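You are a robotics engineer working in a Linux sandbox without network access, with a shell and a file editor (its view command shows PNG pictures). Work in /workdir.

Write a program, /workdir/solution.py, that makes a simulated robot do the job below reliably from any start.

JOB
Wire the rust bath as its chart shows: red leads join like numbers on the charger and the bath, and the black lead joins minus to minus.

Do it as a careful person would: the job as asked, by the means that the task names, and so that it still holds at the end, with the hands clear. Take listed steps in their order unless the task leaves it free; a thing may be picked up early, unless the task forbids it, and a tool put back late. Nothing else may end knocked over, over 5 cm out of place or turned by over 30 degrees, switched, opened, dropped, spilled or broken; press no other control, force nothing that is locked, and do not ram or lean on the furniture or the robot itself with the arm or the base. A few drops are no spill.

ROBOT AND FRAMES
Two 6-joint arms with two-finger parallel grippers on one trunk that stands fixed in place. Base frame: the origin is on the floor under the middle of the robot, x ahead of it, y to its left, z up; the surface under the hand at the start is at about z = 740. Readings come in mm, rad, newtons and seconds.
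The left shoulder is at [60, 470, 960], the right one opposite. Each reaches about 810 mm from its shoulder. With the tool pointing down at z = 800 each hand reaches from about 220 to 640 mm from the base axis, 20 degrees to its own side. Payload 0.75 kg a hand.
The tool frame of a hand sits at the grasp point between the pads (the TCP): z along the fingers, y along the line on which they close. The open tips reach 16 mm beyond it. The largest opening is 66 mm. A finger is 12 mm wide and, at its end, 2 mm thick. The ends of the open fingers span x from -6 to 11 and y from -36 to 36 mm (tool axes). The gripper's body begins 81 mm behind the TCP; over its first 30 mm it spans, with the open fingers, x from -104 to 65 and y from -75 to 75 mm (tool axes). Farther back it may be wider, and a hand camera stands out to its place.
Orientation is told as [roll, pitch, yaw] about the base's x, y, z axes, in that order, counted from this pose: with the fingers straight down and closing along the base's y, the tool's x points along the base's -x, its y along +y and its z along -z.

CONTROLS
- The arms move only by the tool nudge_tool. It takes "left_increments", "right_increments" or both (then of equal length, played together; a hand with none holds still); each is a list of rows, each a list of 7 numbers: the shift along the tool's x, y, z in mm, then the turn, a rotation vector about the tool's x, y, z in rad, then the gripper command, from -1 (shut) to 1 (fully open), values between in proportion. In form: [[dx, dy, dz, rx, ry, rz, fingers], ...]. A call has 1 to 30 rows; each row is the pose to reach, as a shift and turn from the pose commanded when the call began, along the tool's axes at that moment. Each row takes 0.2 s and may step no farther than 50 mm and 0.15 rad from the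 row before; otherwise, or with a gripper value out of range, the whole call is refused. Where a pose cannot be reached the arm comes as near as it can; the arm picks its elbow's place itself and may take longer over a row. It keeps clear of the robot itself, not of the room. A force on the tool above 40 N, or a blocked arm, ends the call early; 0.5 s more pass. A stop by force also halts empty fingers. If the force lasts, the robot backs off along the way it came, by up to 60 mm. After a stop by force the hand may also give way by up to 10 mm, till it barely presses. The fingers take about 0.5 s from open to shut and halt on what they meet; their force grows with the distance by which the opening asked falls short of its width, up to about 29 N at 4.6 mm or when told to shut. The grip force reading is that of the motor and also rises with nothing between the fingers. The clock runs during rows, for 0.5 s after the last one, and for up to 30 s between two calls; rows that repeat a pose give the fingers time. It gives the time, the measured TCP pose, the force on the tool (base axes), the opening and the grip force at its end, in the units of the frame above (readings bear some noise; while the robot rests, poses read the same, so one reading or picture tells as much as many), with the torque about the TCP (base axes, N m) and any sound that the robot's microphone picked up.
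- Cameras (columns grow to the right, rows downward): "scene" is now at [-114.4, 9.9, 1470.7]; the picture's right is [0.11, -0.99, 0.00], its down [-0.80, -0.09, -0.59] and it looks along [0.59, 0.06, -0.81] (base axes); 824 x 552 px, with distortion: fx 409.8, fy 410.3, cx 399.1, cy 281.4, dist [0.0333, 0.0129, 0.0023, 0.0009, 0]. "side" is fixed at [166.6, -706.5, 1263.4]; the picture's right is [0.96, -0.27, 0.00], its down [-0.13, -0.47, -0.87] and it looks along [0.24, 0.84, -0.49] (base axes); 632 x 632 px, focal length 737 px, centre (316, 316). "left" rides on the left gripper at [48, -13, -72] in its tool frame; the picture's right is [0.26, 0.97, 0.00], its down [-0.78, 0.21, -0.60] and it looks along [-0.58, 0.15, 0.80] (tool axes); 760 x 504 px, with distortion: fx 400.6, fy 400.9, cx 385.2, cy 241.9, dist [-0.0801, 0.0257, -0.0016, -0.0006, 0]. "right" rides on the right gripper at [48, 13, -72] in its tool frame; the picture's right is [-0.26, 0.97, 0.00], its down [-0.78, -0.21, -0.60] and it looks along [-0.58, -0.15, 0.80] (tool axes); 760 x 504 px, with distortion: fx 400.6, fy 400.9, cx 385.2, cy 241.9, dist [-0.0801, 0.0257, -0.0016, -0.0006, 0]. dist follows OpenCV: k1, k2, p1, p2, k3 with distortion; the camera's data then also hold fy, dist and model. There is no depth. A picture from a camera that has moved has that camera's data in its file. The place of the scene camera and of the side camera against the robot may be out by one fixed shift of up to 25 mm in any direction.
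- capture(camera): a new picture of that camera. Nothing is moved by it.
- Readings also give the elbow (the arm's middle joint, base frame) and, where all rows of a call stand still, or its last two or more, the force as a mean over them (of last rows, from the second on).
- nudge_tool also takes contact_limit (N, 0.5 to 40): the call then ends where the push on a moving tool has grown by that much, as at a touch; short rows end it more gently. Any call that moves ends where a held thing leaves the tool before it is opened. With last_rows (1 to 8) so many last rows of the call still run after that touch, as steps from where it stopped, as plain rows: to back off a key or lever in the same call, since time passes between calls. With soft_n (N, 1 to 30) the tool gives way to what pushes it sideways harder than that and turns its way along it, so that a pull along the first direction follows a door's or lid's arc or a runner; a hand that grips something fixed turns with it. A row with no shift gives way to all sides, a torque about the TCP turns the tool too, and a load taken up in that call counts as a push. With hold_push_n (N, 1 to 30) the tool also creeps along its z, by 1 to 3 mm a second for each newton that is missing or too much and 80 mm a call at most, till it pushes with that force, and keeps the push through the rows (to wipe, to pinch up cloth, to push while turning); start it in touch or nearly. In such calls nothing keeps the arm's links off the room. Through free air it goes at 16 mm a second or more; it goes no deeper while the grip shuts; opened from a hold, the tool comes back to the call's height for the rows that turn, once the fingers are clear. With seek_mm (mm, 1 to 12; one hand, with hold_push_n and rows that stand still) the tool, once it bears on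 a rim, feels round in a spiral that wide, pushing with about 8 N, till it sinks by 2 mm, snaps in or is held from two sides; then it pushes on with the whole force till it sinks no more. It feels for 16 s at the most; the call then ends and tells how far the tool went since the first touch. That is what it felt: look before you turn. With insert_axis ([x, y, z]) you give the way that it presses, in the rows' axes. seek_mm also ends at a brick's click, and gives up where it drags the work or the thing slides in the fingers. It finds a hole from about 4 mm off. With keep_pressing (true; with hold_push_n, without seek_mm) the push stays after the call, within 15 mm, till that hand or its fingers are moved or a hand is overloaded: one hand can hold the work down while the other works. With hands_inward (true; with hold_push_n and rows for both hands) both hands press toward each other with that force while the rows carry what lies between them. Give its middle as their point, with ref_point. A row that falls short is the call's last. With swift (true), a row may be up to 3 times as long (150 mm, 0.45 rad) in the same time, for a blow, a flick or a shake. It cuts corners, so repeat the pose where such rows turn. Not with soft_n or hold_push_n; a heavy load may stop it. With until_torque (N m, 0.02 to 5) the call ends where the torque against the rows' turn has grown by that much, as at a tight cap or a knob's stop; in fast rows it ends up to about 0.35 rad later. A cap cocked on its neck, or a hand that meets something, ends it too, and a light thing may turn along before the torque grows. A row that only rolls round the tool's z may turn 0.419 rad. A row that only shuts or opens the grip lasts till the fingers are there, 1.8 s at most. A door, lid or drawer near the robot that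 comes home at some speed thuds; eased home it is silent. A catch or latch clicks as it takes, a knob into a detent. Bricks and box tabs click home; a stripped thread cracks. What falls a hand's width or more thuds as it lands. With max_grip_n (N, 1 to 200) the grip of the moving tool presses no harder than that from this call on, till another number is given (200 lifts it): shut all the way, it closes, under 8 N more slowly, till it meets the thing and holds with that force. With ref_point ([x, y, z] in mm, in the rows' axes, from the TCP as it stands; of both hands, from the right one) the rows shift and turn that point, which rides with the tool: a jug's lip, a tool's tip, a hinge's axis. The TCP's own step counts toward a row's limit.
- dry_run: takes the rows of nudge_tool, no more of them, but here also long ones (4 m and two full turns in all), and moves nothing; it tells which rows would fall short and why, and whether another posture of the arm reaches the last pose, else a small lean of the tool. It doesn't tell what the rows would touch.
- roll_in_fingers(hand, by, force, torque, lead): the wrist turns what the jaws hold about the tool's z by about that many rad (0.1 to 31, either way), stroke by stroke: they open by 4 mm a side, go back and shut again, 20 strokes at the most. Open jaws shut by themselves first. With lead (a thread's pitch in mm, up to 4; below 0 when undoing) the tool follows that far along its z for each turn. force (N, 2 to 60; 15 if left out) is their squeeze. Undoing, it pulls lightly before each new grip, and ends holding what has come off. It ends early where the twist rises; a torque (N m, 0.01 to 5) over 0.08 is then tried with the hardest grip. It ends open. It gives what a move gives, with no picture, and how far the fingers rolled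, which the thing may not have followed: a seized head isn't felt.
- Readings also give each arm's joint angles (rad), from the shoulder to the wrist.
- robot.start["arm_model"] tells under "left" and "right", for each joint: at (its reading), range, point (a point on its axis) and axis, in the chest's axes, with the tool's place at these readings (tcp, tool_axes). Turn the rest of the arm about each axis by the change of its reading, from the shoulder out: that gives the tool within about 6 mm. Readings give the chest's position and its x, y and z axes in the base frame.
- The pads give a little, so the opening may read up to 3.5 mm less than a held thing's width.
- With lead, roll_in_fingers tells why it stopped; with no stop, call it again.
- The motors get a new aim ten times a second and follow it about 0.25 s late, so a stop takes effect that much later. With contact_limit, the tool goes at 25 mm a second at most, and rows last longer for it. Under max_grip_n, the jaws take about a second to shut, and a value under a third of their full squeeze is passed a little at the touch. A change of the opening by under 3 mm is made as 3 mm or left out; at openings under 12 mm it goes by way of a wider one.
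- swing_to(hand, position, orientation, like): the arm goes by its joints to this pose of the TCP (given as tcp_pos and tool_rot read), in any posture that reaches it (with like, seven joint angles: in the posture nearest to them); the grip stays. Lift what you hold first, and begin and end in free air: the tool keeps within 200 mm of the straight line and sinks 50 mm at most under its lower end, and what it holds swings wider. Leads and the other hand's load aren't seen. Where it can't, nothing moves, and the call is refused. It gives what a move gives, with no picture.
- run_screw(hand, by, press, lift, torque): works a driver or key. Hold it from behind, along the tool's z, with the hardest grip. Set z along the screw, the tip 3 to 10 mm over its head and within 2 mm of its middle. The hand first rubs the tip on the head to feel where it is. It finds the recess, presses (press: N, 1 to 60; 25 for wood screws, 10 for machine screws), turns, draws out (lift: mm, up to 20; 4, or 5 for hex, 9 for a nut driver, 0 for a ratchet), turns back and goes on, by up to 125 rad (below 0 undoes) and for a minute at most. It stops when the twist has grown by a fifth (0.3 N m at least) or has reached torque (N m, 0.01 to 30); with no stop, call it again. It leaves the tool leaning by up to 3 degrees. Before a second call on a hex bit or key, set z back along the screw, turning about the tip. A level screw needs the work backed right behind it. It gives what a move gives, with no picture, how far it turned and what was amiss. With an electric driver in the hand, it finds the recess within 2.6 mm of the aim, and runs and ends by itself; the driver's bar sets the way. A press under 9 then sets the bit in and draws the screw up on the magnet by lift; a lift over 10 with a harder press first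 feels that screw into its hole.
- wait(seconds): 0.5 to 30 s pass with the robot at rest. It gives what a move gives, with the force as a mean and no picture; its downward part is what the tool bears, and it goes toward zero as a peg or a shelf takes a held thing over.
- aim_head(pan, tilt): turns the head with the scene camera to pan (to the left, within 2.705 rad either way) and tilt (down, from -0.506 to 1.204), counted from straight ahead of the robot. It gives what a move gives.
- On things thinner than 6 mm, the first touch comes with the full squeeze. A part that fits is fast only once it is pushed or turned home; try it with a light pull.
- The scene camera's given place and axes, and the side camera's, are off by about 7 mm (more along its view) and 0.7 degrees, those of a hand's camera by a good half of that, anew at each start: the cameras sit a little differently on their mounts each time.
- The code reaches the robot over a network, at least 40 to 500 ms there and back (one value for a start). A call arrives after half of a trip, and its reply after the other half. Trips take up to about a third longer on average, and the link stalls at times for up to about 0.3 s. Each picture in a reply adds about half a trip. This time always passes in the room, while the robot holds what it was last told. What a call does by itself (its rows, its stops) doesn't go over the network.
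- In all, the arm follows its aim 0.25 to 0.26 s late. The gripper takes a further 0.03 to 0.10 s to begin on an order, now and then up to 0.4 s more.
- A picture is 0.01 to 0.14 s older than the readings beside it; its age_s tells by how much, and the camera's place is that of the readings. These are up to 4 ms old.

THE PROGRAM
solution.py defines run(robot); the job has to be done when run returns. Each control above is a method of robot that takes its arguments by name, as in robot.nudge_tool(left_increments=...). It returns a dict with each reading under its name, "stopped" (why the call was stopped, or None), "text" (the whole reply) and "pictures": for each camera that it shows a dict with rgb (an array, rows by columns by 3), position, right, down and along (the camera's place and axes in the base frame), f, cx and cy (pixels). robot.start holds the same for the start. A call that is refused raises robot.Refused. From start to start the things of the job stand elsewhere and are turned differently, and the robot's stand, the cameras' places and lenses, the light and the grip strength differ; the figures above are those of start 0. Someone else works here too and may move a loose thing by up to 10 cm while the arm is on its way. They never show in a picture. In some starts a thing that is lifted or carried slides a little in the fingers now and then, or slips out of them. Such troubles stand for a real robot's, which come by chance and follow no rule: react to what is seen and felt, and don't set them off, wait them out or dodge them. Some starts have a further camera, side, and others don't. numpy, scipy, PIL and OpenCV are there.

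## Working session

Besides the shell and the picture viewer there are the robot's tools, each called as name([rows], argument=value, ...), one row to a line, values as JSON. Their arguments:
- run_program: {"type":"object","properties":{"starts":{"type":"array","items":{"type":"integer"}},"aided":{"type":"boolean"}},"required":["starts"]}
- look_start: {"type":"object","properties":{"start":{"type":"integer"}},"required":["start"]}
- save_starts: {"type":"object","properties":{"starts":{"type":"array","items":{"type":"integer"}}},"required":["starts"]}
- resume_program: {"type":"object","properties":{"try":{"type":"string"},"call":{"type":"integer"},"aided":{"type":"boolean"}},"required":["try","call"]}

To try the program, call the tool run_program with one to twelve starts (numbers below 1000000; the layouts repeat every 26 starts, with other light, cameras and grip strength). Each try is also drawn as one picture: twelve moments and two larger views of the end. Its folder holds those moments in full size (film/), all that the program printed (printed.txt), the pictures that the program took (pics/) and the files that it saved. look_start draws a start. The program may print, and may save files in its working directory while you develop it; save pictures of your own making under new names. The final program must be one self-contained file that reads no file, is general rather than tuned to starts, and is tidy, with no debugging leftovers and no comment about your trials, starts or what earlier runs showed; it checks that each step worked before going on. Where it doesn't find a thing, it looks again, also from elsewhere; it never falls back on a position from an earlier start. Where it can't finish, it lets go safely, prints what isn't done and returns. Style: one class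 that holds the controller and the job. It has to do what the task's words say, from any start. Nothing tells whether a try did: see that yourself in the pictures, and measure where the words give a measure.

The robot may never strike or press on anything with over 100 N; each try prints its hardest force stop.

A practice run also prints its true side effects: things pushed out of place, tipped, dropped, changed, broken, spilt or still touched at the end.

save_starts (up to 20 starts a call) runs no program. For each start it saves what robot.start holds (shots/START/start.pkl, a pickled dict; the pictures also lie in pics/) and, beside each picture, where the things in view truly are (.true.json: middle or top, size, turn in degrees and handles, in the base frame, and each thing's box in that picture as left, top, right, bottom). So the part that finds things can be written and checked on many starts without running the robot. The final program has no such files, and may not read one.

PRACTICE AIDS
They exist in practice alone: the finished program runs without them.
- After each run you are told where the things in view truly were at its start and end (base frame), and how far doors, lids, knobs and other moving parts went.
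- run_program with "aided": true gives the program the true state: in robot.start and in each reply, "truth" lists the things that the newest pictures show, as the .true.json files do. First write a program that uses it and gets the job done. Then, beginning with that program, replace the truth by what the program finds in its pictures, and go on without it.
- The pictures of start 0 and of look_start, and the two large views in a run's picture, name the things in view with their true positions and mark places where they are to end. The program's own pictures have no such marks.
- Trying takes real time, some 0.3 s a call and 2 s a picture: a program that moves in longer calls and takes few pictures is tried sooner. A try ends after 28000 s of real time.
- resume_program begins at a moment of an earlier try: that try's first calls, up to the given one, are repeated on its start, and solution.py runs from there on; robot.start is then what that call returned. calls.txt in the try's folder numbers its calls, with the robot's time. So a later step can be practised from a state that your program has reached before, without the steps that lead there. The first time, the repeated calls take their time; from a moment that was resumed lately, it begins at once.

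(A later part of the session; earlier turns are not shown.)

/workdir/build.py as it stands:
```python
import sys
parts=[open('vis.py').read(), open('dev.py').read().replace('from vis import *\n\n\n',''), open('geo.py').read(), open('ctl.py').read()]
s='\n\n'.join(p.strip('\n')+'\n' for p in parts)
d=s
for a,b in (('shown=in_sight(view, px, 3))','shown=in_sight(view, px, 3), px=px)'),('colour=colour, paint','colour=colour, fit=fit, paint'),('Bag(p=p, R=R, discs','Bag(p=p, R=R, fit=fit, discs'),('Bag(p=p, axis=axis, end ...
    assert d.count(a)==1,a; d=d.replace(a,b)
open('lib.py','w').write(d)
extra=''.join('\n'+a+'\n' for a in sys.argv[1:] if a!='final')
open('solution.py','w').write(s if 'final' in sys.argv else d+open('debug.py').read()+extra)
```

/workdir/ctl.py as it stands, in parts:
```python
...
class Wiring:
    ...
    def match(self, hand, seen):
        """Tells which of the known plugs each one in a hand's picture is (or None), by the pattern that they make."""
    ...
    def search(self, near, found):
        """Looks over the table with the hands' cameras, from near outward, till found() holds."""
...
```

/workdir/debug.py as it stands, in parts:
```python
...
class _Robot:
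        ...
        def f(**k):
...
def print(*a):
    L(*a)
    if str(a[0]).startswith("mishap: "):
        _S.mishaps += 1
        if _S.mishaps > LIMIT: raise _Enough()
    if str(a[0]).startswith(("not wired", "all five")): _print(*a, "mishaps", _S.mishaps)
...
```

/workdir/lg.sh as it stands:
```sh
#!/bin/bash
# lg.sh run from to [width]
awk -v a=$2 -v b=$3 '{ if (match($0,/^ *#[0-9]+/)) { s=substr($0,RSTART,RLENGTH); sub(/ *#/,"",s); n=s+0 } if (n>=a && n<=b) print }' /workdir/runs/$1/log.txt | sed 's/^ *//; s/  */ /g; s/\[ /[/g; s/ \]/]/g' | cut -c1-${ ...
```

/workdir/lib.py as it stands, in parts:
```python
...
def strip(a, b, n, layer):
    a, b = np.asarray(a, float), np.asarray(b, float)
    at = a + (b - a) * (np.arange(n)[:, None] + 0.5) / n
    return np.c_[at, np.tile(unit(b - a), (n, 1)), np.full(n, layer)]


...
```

View /workdir/v/b.png

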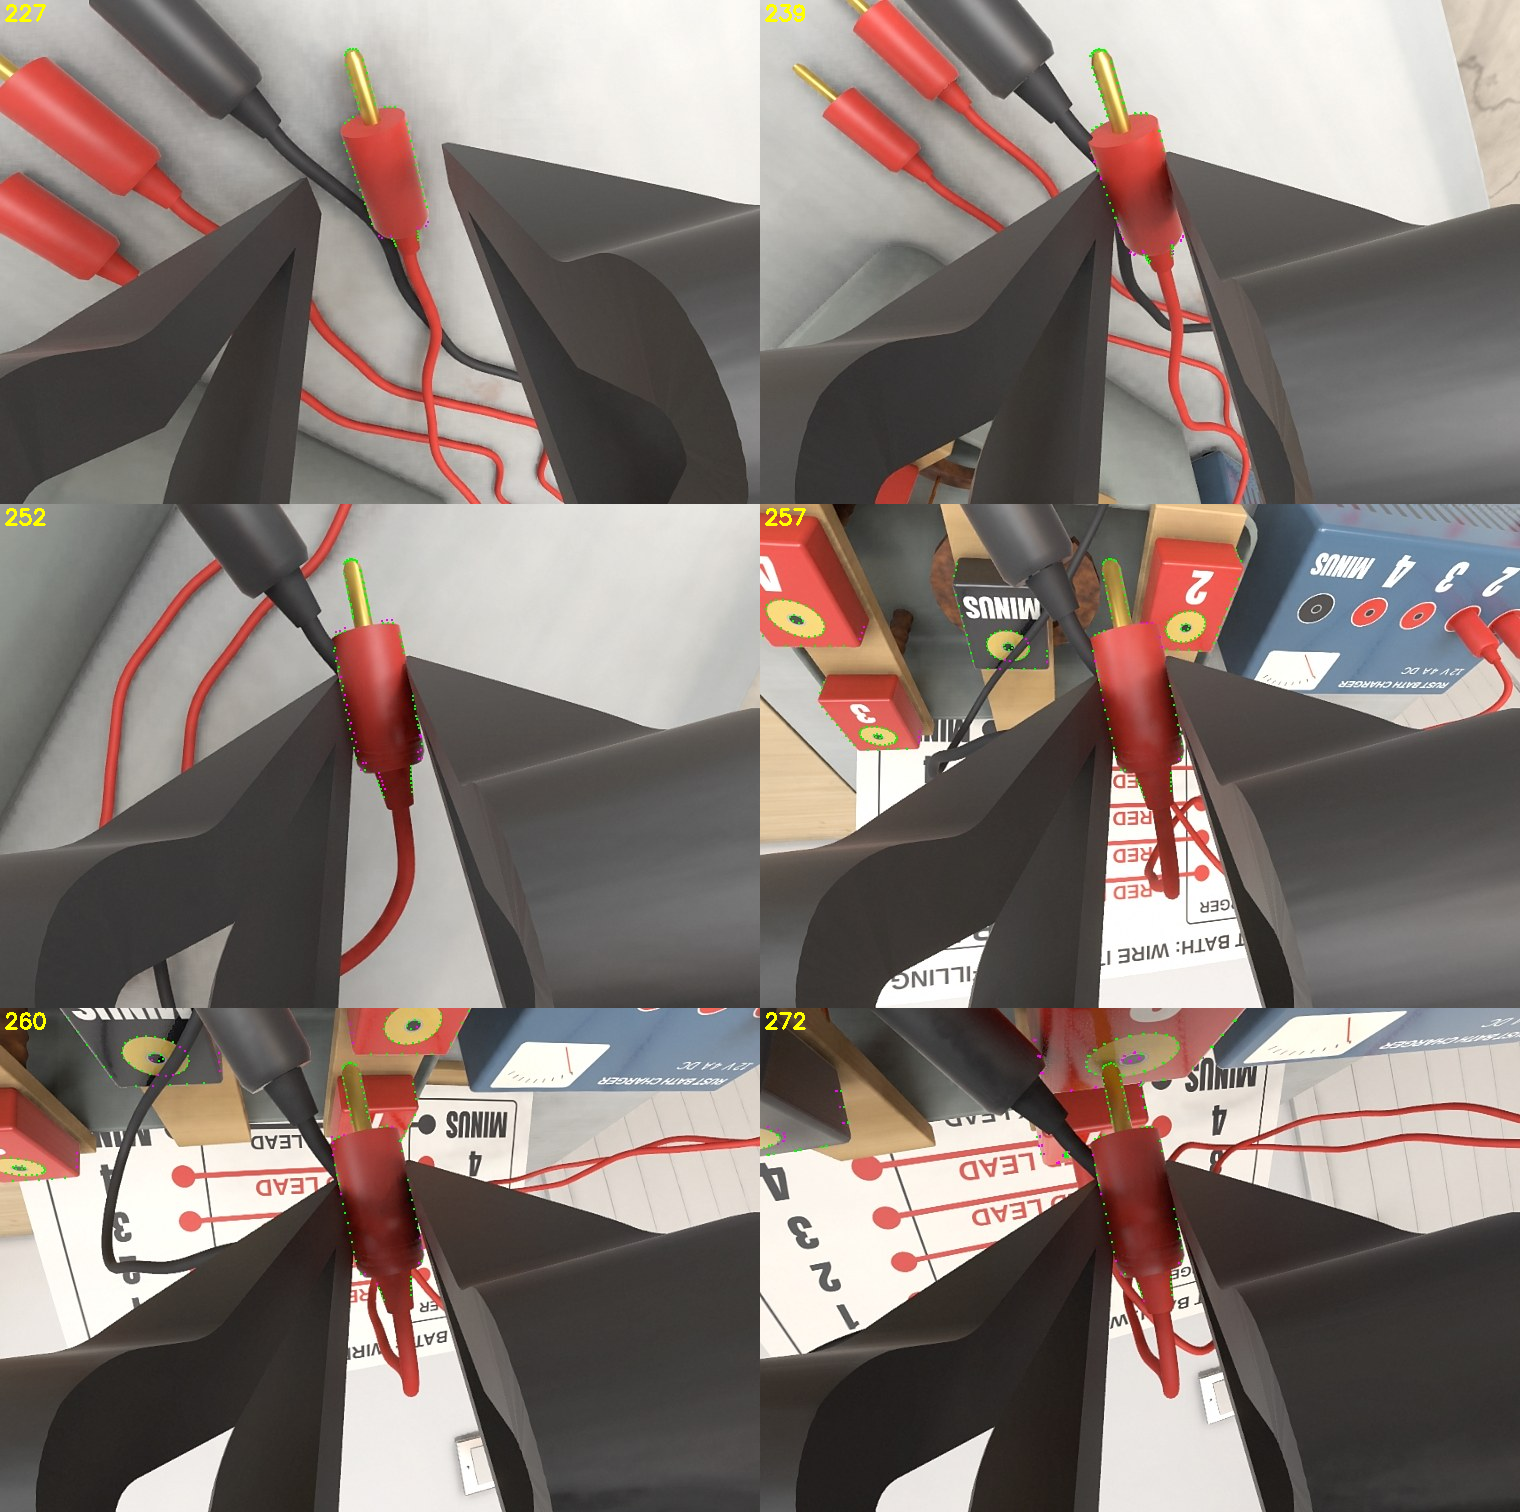

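```bash
cd /workdir && cat > t43.py <<'EOF'
import re,glob,sys,numpy as np
rows=[]
for d in sorted(sum((glob.glob('runs/%s*'%r) for r in sys.argv[1:]),[])):
    T=[l.strip() for l in open(d+'/log.txt')]
    for i,l in enumerate(T):
        if not l.startswith('trim'): continue
        j=next((j for j in range(i+1,len(T)) if T[j].startswith(('insert','survey','recover'))),len(T))
        k=next((k for k in range(i,j) if "'max_grip_n': 5.0" in T[k]),None)
        if k is None: continue
        W=lambda x: float(re.search(r' w (\S+)',x).group(1))
        full=W([x for x in T[:i] if ' w ' in x][-1]); pic=[x for x in T[:i] if re.match(r'#\d+ pic',x)][-1].split()[0]
        rows.append((W(T[k]),W(T[k+2]),full,d[5:],l[5:],pic))
rows.sort(reverse=True)
for r in rows[:14]: print(*r)
A=np.array([r[:3] for r in rows]); print(len(A),np.percentile(A,[0,10,50,90],axis=0))
F=[]
for d in sorted(sum((glob.glob('runs/%s*'%r) for r in sys.argv[1:]),[])):
    T=[l.strip() for l in open(d+'/log.txt')]
    for i,l in enumerate(T):
        if l.startswith('close_on'):
            j=next(j for j in range(i,len(T)) if "max_grip_n" in T[j] or T[j].startswith('!!') or T[j] in ('= False',))
            if 'max_grip' in T[j]: F.append((float(re.search(r' w (\S+)',T[j]).group(1)),d[5:],T[j].split()[0]))
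F.sort(reverse=True); print(len(F),F[:16],np.percentile([f[0] for f in F],[10,50,90]))
EOF
python3 t43.py 036 043 050 051; ./lg.sh 051_start85 728 745 150 | grep -v '^dev' | grep -v '^!!' | head -50
```

```text
16.2 16.1 13.9 051_start81 bath 2 #239
14.4 14.6 13.6 051_start93 charger 4 #643
14.4 14.4 13.8 051_start100 charger minus #340
14.4 14.4 13.8 051_start100 charger 3 #660
14.4 14.4 13.8 051_start100 bath 2 #260
14.4 14.4 13.6 051_start93 charger 2 #192
14.4 14.4 13.6 051_start93 charger 1 #30
14.4 14.4 13.6 051_start93 bath 4 #737
14.4 14.4 13.6 051_start93 bath 2 #268
14.3 14.6 13.6 051_start87 charger 4 #709
14.3 14.6 13.6 043_start34 bath 3 #689
14.3 14.5 13.6 050_start66 bath 4 #794
14.3 14.5 13.4 043_start47 charger minus #24
14.3 14.4 13.7 051_start94 bath 4 #852
254 [[13.4  13.4  12.8 ]
 [14.03 14.1  13.4 ]
 [14.2  14.3  13.6 ]
 [14.3  14.4  13.7 ]]
367 [(14.0, '051_start81', '#237'), (13.9, '043_start34', '#632'), (13.8, '051_start94', '#243'), (13.8, '051_start94', '#21'), (13.8, '051_start93', '#641'), (13.8, '051_start93', '#112'), (13.8, '051_start100', '#951'), (13.8, '051_start100', '#919'), (13.8, '051_start100', '#658'), (13.8, '051_start100', '#338'), (13.8, '051_start100', '#258'), (13.8, '051_start100', '#158'), (13.8, '050_start76', '#708'), (13.8, '050_start76', '#547'), (13.8, '050_start76', '#479'), (13.8, '050_start76', '#323')] [13.4 13.6 13.7]
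#728 t984 r 2 c[393.5 -109.7 751.7] -> [393.7 -109.2 756.2] F [-3. -6. 6.] w 14.3 
#729 t985 r 2 c[393.5 -109.7 749.2] -> [394.3 -109.6 754.9] F [-2. -5. 6.] w 14.3 
#730 t986 r 2 c[393.5 -109.7 746.7] -> [394.3 -109.5 754.7] F [-4. -8. 11.] w 14.3 
= 2.96
#731 t987 r 3 c[394.3 -109.5 754.7] F9 -> [394.3 -109.6 754.7] F [1. -1. 12.] w 14.3 
#732 t988 r 2 c[394.3 -109.6 754.7] -> [394.3 -109.6 754.7] F [3. 5. 6.] w 14.3 
#733 t989 r 3 -> [394. -109.7 754.7] F [2. 4. 6.] w 13.6 {'max_grip_n': 200.0} 
#734 t991 r 3 m[394. -109.7 824.7] -> [391.8 -111.8 806.8] F [3. 5. -2.] w 13.6 
#735 pic right 
held False 0.48 0.06 [1.4 -0.5 11.1] slant 60.0
held True 1.02 0.88 [3.3 -0.4 10.1] slant 56.5
insert bath 3
face bath 3
approach bath 3 0.16
#736 t996 r 20 m[525.5 -139.4 956.6] -> [519.1 -139.8 946.1] F [6. 5. -0.] w 13.6 
#737 t997 r 3 c[525.5 -139.4 956.6] -> [524.5 -138.2 958.1] F [5. 5. 1.] w 13.6 
hoist bath 3 0.16
#738 t999 r 6 m[631.1 -109.7 1086.3] -> [623.5 -111.3 1103.4] F [-6. -4. -2.] w 13.3 
#739 t1000 r 3 m[640.9 -106.8 1006.3] -> [644.1 -107.2 1016.6] F [2. 1. 2.] w 13.3 
#740 t1002 r 6 m[565.5 -139.4 966.6] -> [566.5 -140.2 945.] F [-3. -1. -2.] w 13.3 
sight right bath 3 110
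#741 pic right 
held False 0.07 0.02 [3.3 -0.5 10.1] slant 56.5
held True 0.16 0.12 [3. -0. 3.2] slant 86.2
mishap: the plug does not sit well in the fingers
recover
put_back
lay [362.5 -120. 747.5] [0.5 -0.9 0.] 28
#742 t1008 r 20 m[337.7 -111. 930.] -> [344. -111.6 929.5] F [4. 7. -0.] w 13.3 
#743 t1009 r 4 m[346. -69.9 821.7] -> [346.2 -73.2 835.5] F [-0. -5. 1.] w 13.3 
#744 t1011 r 5 c[356. -87.2 792.7] -> [357.2 -83.4 796.] F [3. 2. 2.] w 13.3 
#745 t1012 r 3 c[356. -87.2 792.7] -> [354.5 -89.9 789.2] F [6. 7. -0.] w 13.3 
lower right [356. -87.2 751.7] R[120. 0. 45.] 28
```

```bash
cd /workdir && ./lg.sh 051_start85 858 878 170 | grep -v '^dev' | grep -v '^!!' | head -50; echo ...; ./lg.sh 051_start85 918 930 170 | grep -v '^dev' | grep -v '^!!' | head -40; python3 ev.py 051 40 | grep -v 'p SNAP$' | grep -v 'start8[145]' | grep -c . ; python3 ev.py 051_start79 40 | grep -v '[0-9] p SNAP';python3 ev.py 051_start93 40 | grep -v '[0-9] p SNAP'; python3 ev.py 051_start100 40 | grep -v '[0-9] p SNAP'
```

```text
#858 t1170 l 2 c[492.2 383.4 762.7] -> [494.1 383.4 767.] F [-5. 1. 2.] w 30.4 
#859 t1172 l 2 c[492.2 383.4 759.7] -> [493.5 382.8 760.1] F [-4. 2. 1.] w 30.4 
#860 t1173 l 3 -> [494. 382.7 760.] F [-3. 1. 1.] w 13.6 {'max_grip_n': 200.0} 
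= True
#861 t1174 l 4 m[492.5 367.8 845.] -> [483.8 367.8 818.6] F [0. -1. -8.] w 13.6 
#862 pic left 
held False 0.05 0.00 [1.6 -0.1 13.] slant 93.5
held True 0.65 0.76 [1.6 0.3 13.9] slant 117.0
mount [(array([1.8, -1.4, -2.8]), np.float64(0.99)), (array([-1. , 5.2, -5.4]), np.float64(0.97))] offset [array([9.3, 21.8, -0.]), array([2.1, 23.7, 0.])]
trim charger 4
#863 t1178 l 8 m[392.5 293.3 821.7] -> [405.9 292.6 845.2] F [3. 1. -1.] w 13.6 
#864 t1180 l 6 c[398.7 312.3 781.7] -> [397.3 309.6 786.] F [-1. -2. 5.] w 13.6 
#865 t1182 l 3 -> [396.9 310.9 784.9] F [-2. -1. 6.] w 14.3 {'max_grip_n': 5.0} 
lower left [398.7 312.3 751.7] R[-108. 0. 45.] 11
#866 t1183 l 3 c[398.7 312.3 766.7] -> [400.2 316.2 766.7] F [-5. 4. 7.] w 14.3 
#867 t1184 l 2 c[398.7 312.3 764.2] -> [400.2 312.8 765.5] F [-3. 4. 7.] w 14.7 
#868 t1185 l 2 c[398.7 312.3 761.7] -> [399.1 310.2 761.5] F [-3. 4. 6.] w 14.3 
#869 t1186 l 2 c[398.7 312.3 759.2] -> [398.5 310.3 759.6] F [-5. 4. 7.] w 14.3 
#870 t1188 l 2 c[398.7 312.3 756.7] -> [399.1 309.4 758.] F [-3. 3. 9.] w 14.3 
#871 t1189 l 2 c[398.7 312.3 754.2] -> [400.9 308.7 757.8] F [0. 0. 2.] w 9.4 ['stopped in row 1 (left hand): the held thing left the tool; RB']
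mishap: the left arm was stopped: stopped in row 1 (left hand): the held thing left the tool; the commanded pose is now the measured one
recover
put_back
pull_out
#872 t1191 l 4 c[401.6 308.5 761.8] F-2 -> [402.5 309.6 764.1] F [-3. 2. 0.] w 6.6 
the plug slipped out of the fingers
#873 t1192 l 3 c[401.6 308.5 761.8] F-2 -> [403.6 309.1 765.6] F [-2. 1. 0.] w 29.7 {'max_grip_n': 200.0} 
survey
#874 t1194 l 6 m[376.4 321.8 950.] -> [374.8 323.6 941.2] F [-1. 2. -2.] w 29.7 
#875 t1199 l 18 m[300. 430. 1030.] -> [301.2 428.9 1033.4] F [3. -2. 1.] w 65.8 
#876 pic scene 
plugs R[463 -136 747]76/91 R[383 322 747]78/77 K[588 -178 747]46/54 K[573 -575 748]24/41
plugs R[521 240 828]39/65 R[516 278 827]40/65 K[539 126 827]32/65 R[526 202 827]40/58 K[619 112 827]10/45
= stands c1 c2 cminus c3 b1 b2 bminus b3 loose ['plugR[463. -136.]', 'plugR[383. 322.]']
advance charger 4
choose_plug charger 4
= plugR[383. 322.]
take left plugR[383. 322.] True
#877 t1203 l 14 m[362.7 353.6 906.9] -> [363.7 356.4 913.6] F [0. 0. 2.] w 65.8 
#878 t1205 l 3 m[390.4 363.3 846.9] -> [388. 362.7 844.3] F [-3. 0. -0.] w 65.8 
spot left plugR[383. 322.]
...
#918 t1255 l 2 c[356.1 268.1 756.7] -> [357.3 268. 757.9] F [-1. 1. 1.] w 13.6 
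#919 t1256 l 2 c[356.1 268.1 754.2] -> [357.4 267.9 757.4] F [-4. 5. 10.] w 13.6 
= 5.66
#920 t1257 l 2 c[357.4 267.9 757.4] F9 -> [357.5 267.9 757.4] F [-3. 5. 20.] w 13.6 
#921 t1258 l 2 c[357.5 267.9 757.4] -> [357.5 267.8 757.4] F [-3. 4. 9.] w 13.6 
#922 t1260 l 3 -> [357.2 267.8 757.4] F [-2. 4. 9.] w 12.9 {'max_grip_n': 200.0} 
#923 t1261 l 3 m[357.2 267.8 827.4] -> [356.6 267.6 815.1] F [2. -3. -2.] w 12.9 
#924 pic left 
held False 0.18 0.06 [7.4 0.4 6.2] slant 55.0
held True 0.81 0.53 [7.3 0.5 6.1] slant 74.7
insert charger 4
face charger 4
approach charger 4 0.28
#925 t1266 l 19 m[436.9 179.3 926.7] -> [433. 186.4 921.2] F [-0. 3. -7.] w 12.6 
#926 t1268 l 5 c[476.9 179.3 936.7] -> [475.3 179.4 942.3] F [-4. 6. -8.] w 11.9 
sight left charger 4 110
#927 pic left 
held False 0.07 0.00 [7.3 0.6 6.1] slant 74.7
held True 0.19 0.14 [-2.2 -0.1 -4.4] slant 85.2
mishap: the plug does not sit well in the fingers
recover
put_back
lay [295. 315. 747.5] [0.1 1. 0.] 28
#928 t1273 l 20 m[275.6 343.3 930.] -> [284.6 337.4 928.7] F [2. -2. -2.] w 11.2 
#929 t1274 l 4 m[299.4 308.2 821.7] -> [295.9 312. 830.2] F [-2. 2. 1.] w 11.2 
#930 t1276 l 4 c[301.5 328.1 792.7] -> [302.6 326.3 792.2] F [1. -1. 2.] w 11.2 
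lower left [301.5 328.1 751.7] R[-96. 0. 45.] 28
70
== runs/051_start79
#4 charger 1: TlR[285 346] Ic1#22 p shove SNAP
#73 bath 1: TlR[329 -32] Ib1#90 p p pull_out p shove SNAP
#242 bath 2: TlR[355 -86] Ib2#278 p shove SNAP
#407 bath minus: TrK[364 -149] Ibminus#439 sweep p shove SNAP
#518 charger 3: TlR[401 378] Ic3#552 p p pull_out p p pull_out sweep p p SNAP
#720 bath 3: TrR[415 -106] Ib3#752 p shove SNAP
#805 charger 4: TlR[443 379] Ic4#840 p pull_out p SNAP
== runs/051_start93
#4 charger 1: TlR[267 260] Ic1#46 p shove SNAP
#98 bath 1: TlR[293 -127] Ib1#114 p shove SNAP
#246 bath 2: TrR[326 -185] Ib2#285 p shove SNAP
#467 charger 3: TlR[375 278] Ic3#501 p p SNAP
#694 bath 4: rake
#718 bath 4: TrR[384 -213] Ib4#752 p shove SNAP all five leads are plugged in
== runs/051_start100
#143 charger 2: TlR[323 217] Ic2#160 p p pull_out p SNAP
#320 charger minus: TlK[356 222] Icminus#359 p p pull_out p p pull_out sweep p p pull_out p shove SNAP
#794 charger 4: TlR[421 227] Ic4#831 p p pull_out p SNAP
#902 bath 4: pickrR[407 -295] lay
#934 bath 4: TrR[351 -257] Ib4#953 p shove SNAP all five leads are plugged in
```

```bash
cd /workdir && cat rs2.py; cat y2.py; sed -n 92,104p vis.py; grep -n 'capture' runs/051_start81/calls.txt | awk -F: '$1>215 && $1<275' | cut -c1-80; ls runs/051_start81/pics | grep 'scene.png' | head -6; sed -n 1,12p runs/051_start81/calls.txt
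```

```text
# rs2.py exp.py run_start:call ... -> solution.py that restores the state of whichever of these moments is resumed, and runs go(w)
import sys,re,glob,pickle,base64,subprocess,numpy as np
exp=sys.argv[1]; ALL=[]
for arg in sys.argv[2:]:
    run,n=arg.split(':'); n=int(n); d='runs/'+run.replace('_','_start')
    k=max(int(f[-8:-4]) for f in glob.glob(d+'/s[0-9]*.pkl') if int(f[-8:-4])<=n)
    s=pickle.load(open(d+'/s%04d.pkl'%k,'rb'))
    s['mount']=pickle.load(open(sorted(glob.glob(d+'/s[0-9]*.pkl'))[-1],'rb'))['mount']
    st=pickle.load(open('shots/%d/start.pkl'%(int(run.split('_')[1])%26),'rb'))
    s['start']={a:b for a,b in st.items() if a not in('pictures','truth')}
    T=open(d+'/log.txt').read().split('\n'); info={'n':n,'k':k}
    for i,l in enumerate(T):
        t=l.strip(); m=re.match(r'#(\d+)',t)
        if m and int(m.group(1))==n and '->' in t: info['at']=[float(x) for x in re.search(r'-> \[(.*?)\]',t).group(1).split()]
        if m and int(m.group(1))>n+1: break
        if t.startswith('advance') and (not m): info.update(dev=int(t.split()[1]=='bath'),name=t.split()[2])
        if t.startswith('lower'): info.update(hand=t.split()[1])
        if t.startswith('take'): info['plug']=[float(x) for x in re.search(r'\[(.*?)\]',t).group(1).split()]
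        if t.startswith('held'): info['slant']=float(t.split()[-1]); info['p']=[float(x) for x in re.search(r'\[(.*?)\]',t).group(1).split()]
        if t.startswith('mount'): s['offset']=dict(zip(('left','right'),[np.array([float(x) for x in g.split(',')]) for g in re.findall(r'array\(\[(.*?)\]\)',t.split('offset')[1])])) if n>k else s['offset']
    print(arg,info)
    s['devices']=[(p,h,{a:vars(b) for a,b in sb.items()},f) for p,h,sb,f in s['devices']]; s['mount']={a:vars(b) for a,b in s['mount'].items()}
    s['info']=info; ALL.append(s)
subprocess.run(['python3','build.py','LIMIT=2'])
open('solution.py','a').write('''
import base64
_ALL=_pickle.loads(base64.b64decode(%r))
def run(robot):
    global INFO
    real=robot.start; R=_Robot(robot)
    def off(s):
        I=s['info']
        if 'left_tcp_pos' in real: return np.linalg.norm(np.array(real[I['hand']+'_tcp_pos'])-I['at']) if 'at' in I else 1e9
        return np.linalg.norm(np.array(real['pictures']['scene']['position'])-s['pic']['position'])+(I['n']>I['k'])*99+abs(cv2.imdecode(s['pic']['rgb'],1)*1.-real['pictures']['scene']['rgb']).mean()
    s=min(_ALL,key=off); INFO=I=s['info']
    pic=dict(s['pic'],rgb=cv2.imdecode(s['pic']['rgb'],1)); _S.scene=s['pic']
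    R.start={**s['start'],'pictures':{'left':pic,'right':pic},**({'truth':1} if 'truth' in real else {})}
    w=Wiring(R); _S.w=w; _S.n=I['n']; w.last=real if 'left_tcp_pos' in real else s['last']; w.offset=s['offset']; w.table=s['table']; w.mount={a:Bag(**b) for a,b in s['mount'].items()}
    w.scene=make_view(pic); w.plugs=[Bag(**p) for p in s['plugs']]
    for p in w.plugs:
        p.mate=None if p.mate is None else w.plugs[p.mate]; p.socket=p.socket and (w.devices[p.socket[0]],p.socket[1])
    for dv,(p,h,sb,f) in zip(w.devices,s['devices']): dv.p,dv.heading,dv.seen_by,dv.filled=p,h,{a:Bag(**b) for a,b in sb.items()},{k:w.plugs[i] for k,i in f.items()}
    w.leads={k:w.plugs[i] for k,i in s['leads'].items()}
    if I['n']>I['k']:
        hand=I['hand']; a=np.radians(I['slant']); plug=w.choose_plug(w.devices[I['dev']],I['name']); w.grip[hand]=0.; plug.stirred=plug.mate.stirred=True
        w.held=Bag(hand=hand,plug=plug,p=np.array(I['p']),axis=np.array([np.sin(a),0,np.cos(a)]),style=(w.TRIM,0,False),stands=None,home=False,hindered=False)
    try: go(w)
    except _Enough: _print('gave up')
    except Exception: _print(_tb.format_exc()[-500:])
    _flush()
'''%(base64.b64encode(pickle.dumps(ALL)),)+open(exp).read()+'\n')
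def go(w):
    try: w.insert(w.devices[INFO['dev']],INFO['name']); _print('home',w.devices[INFO['dev']].filled[INFO['name']].home)
    except Mishap as m: _print(m); return
    w.survey(); _pickle.dump(_state(w), open("s%04d.pkl" % _S.n, "wb"))

def grid(*ranges):
    return [g.ravel() for g in np.meshgrid(*ranges)]


def sample(stack, layer, px):
    x = np.clip(px[..., 0], 0, stack.shape[2] - 1.001)
    y = np.clip(px[..., 1], 0, stack.shape[1] - 1.001)
    i, j = y.astype(int), x.astype(int)
    x, y = x - j, y - i
    return ((stack[layer, i, j] * (1 - x) + stack[layer, i, j + 1] * x) * (1 - y)
            + (stack[layer, i + 1, j] * (1 - x) + stack[layer, i + 1, j + 1] * x) * y)

220:220 336.9 s capture
223:223 343.8 s capture
225:225 347.6 s capture
227:227 349.6 s capture
239:239 364.5 s capture
252:252 383.9 s capture
257:257 396.2 s capture
260:260 399.9 s capture
263:263 403.7 s capture
272:272 414.9 s capture
000_scene.png
005_scene.png
079_scene.png
1011_scene.png
1046_scene.png
1119_scene.png
1 2.5 s nudge_tool
2 4.3 s nudge_tool
3 5.8 s aim_head
4 6.1 s capture
5 12.8 s nudge_tool
6 14.2 s nudge_tool
7 14.5 s capture
8 17.6 s nudge_tool
9 18.9 s nudge_tool
10 19.2 s capture
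11 21.0 s nudge_tool
12 21.3 s capture
```

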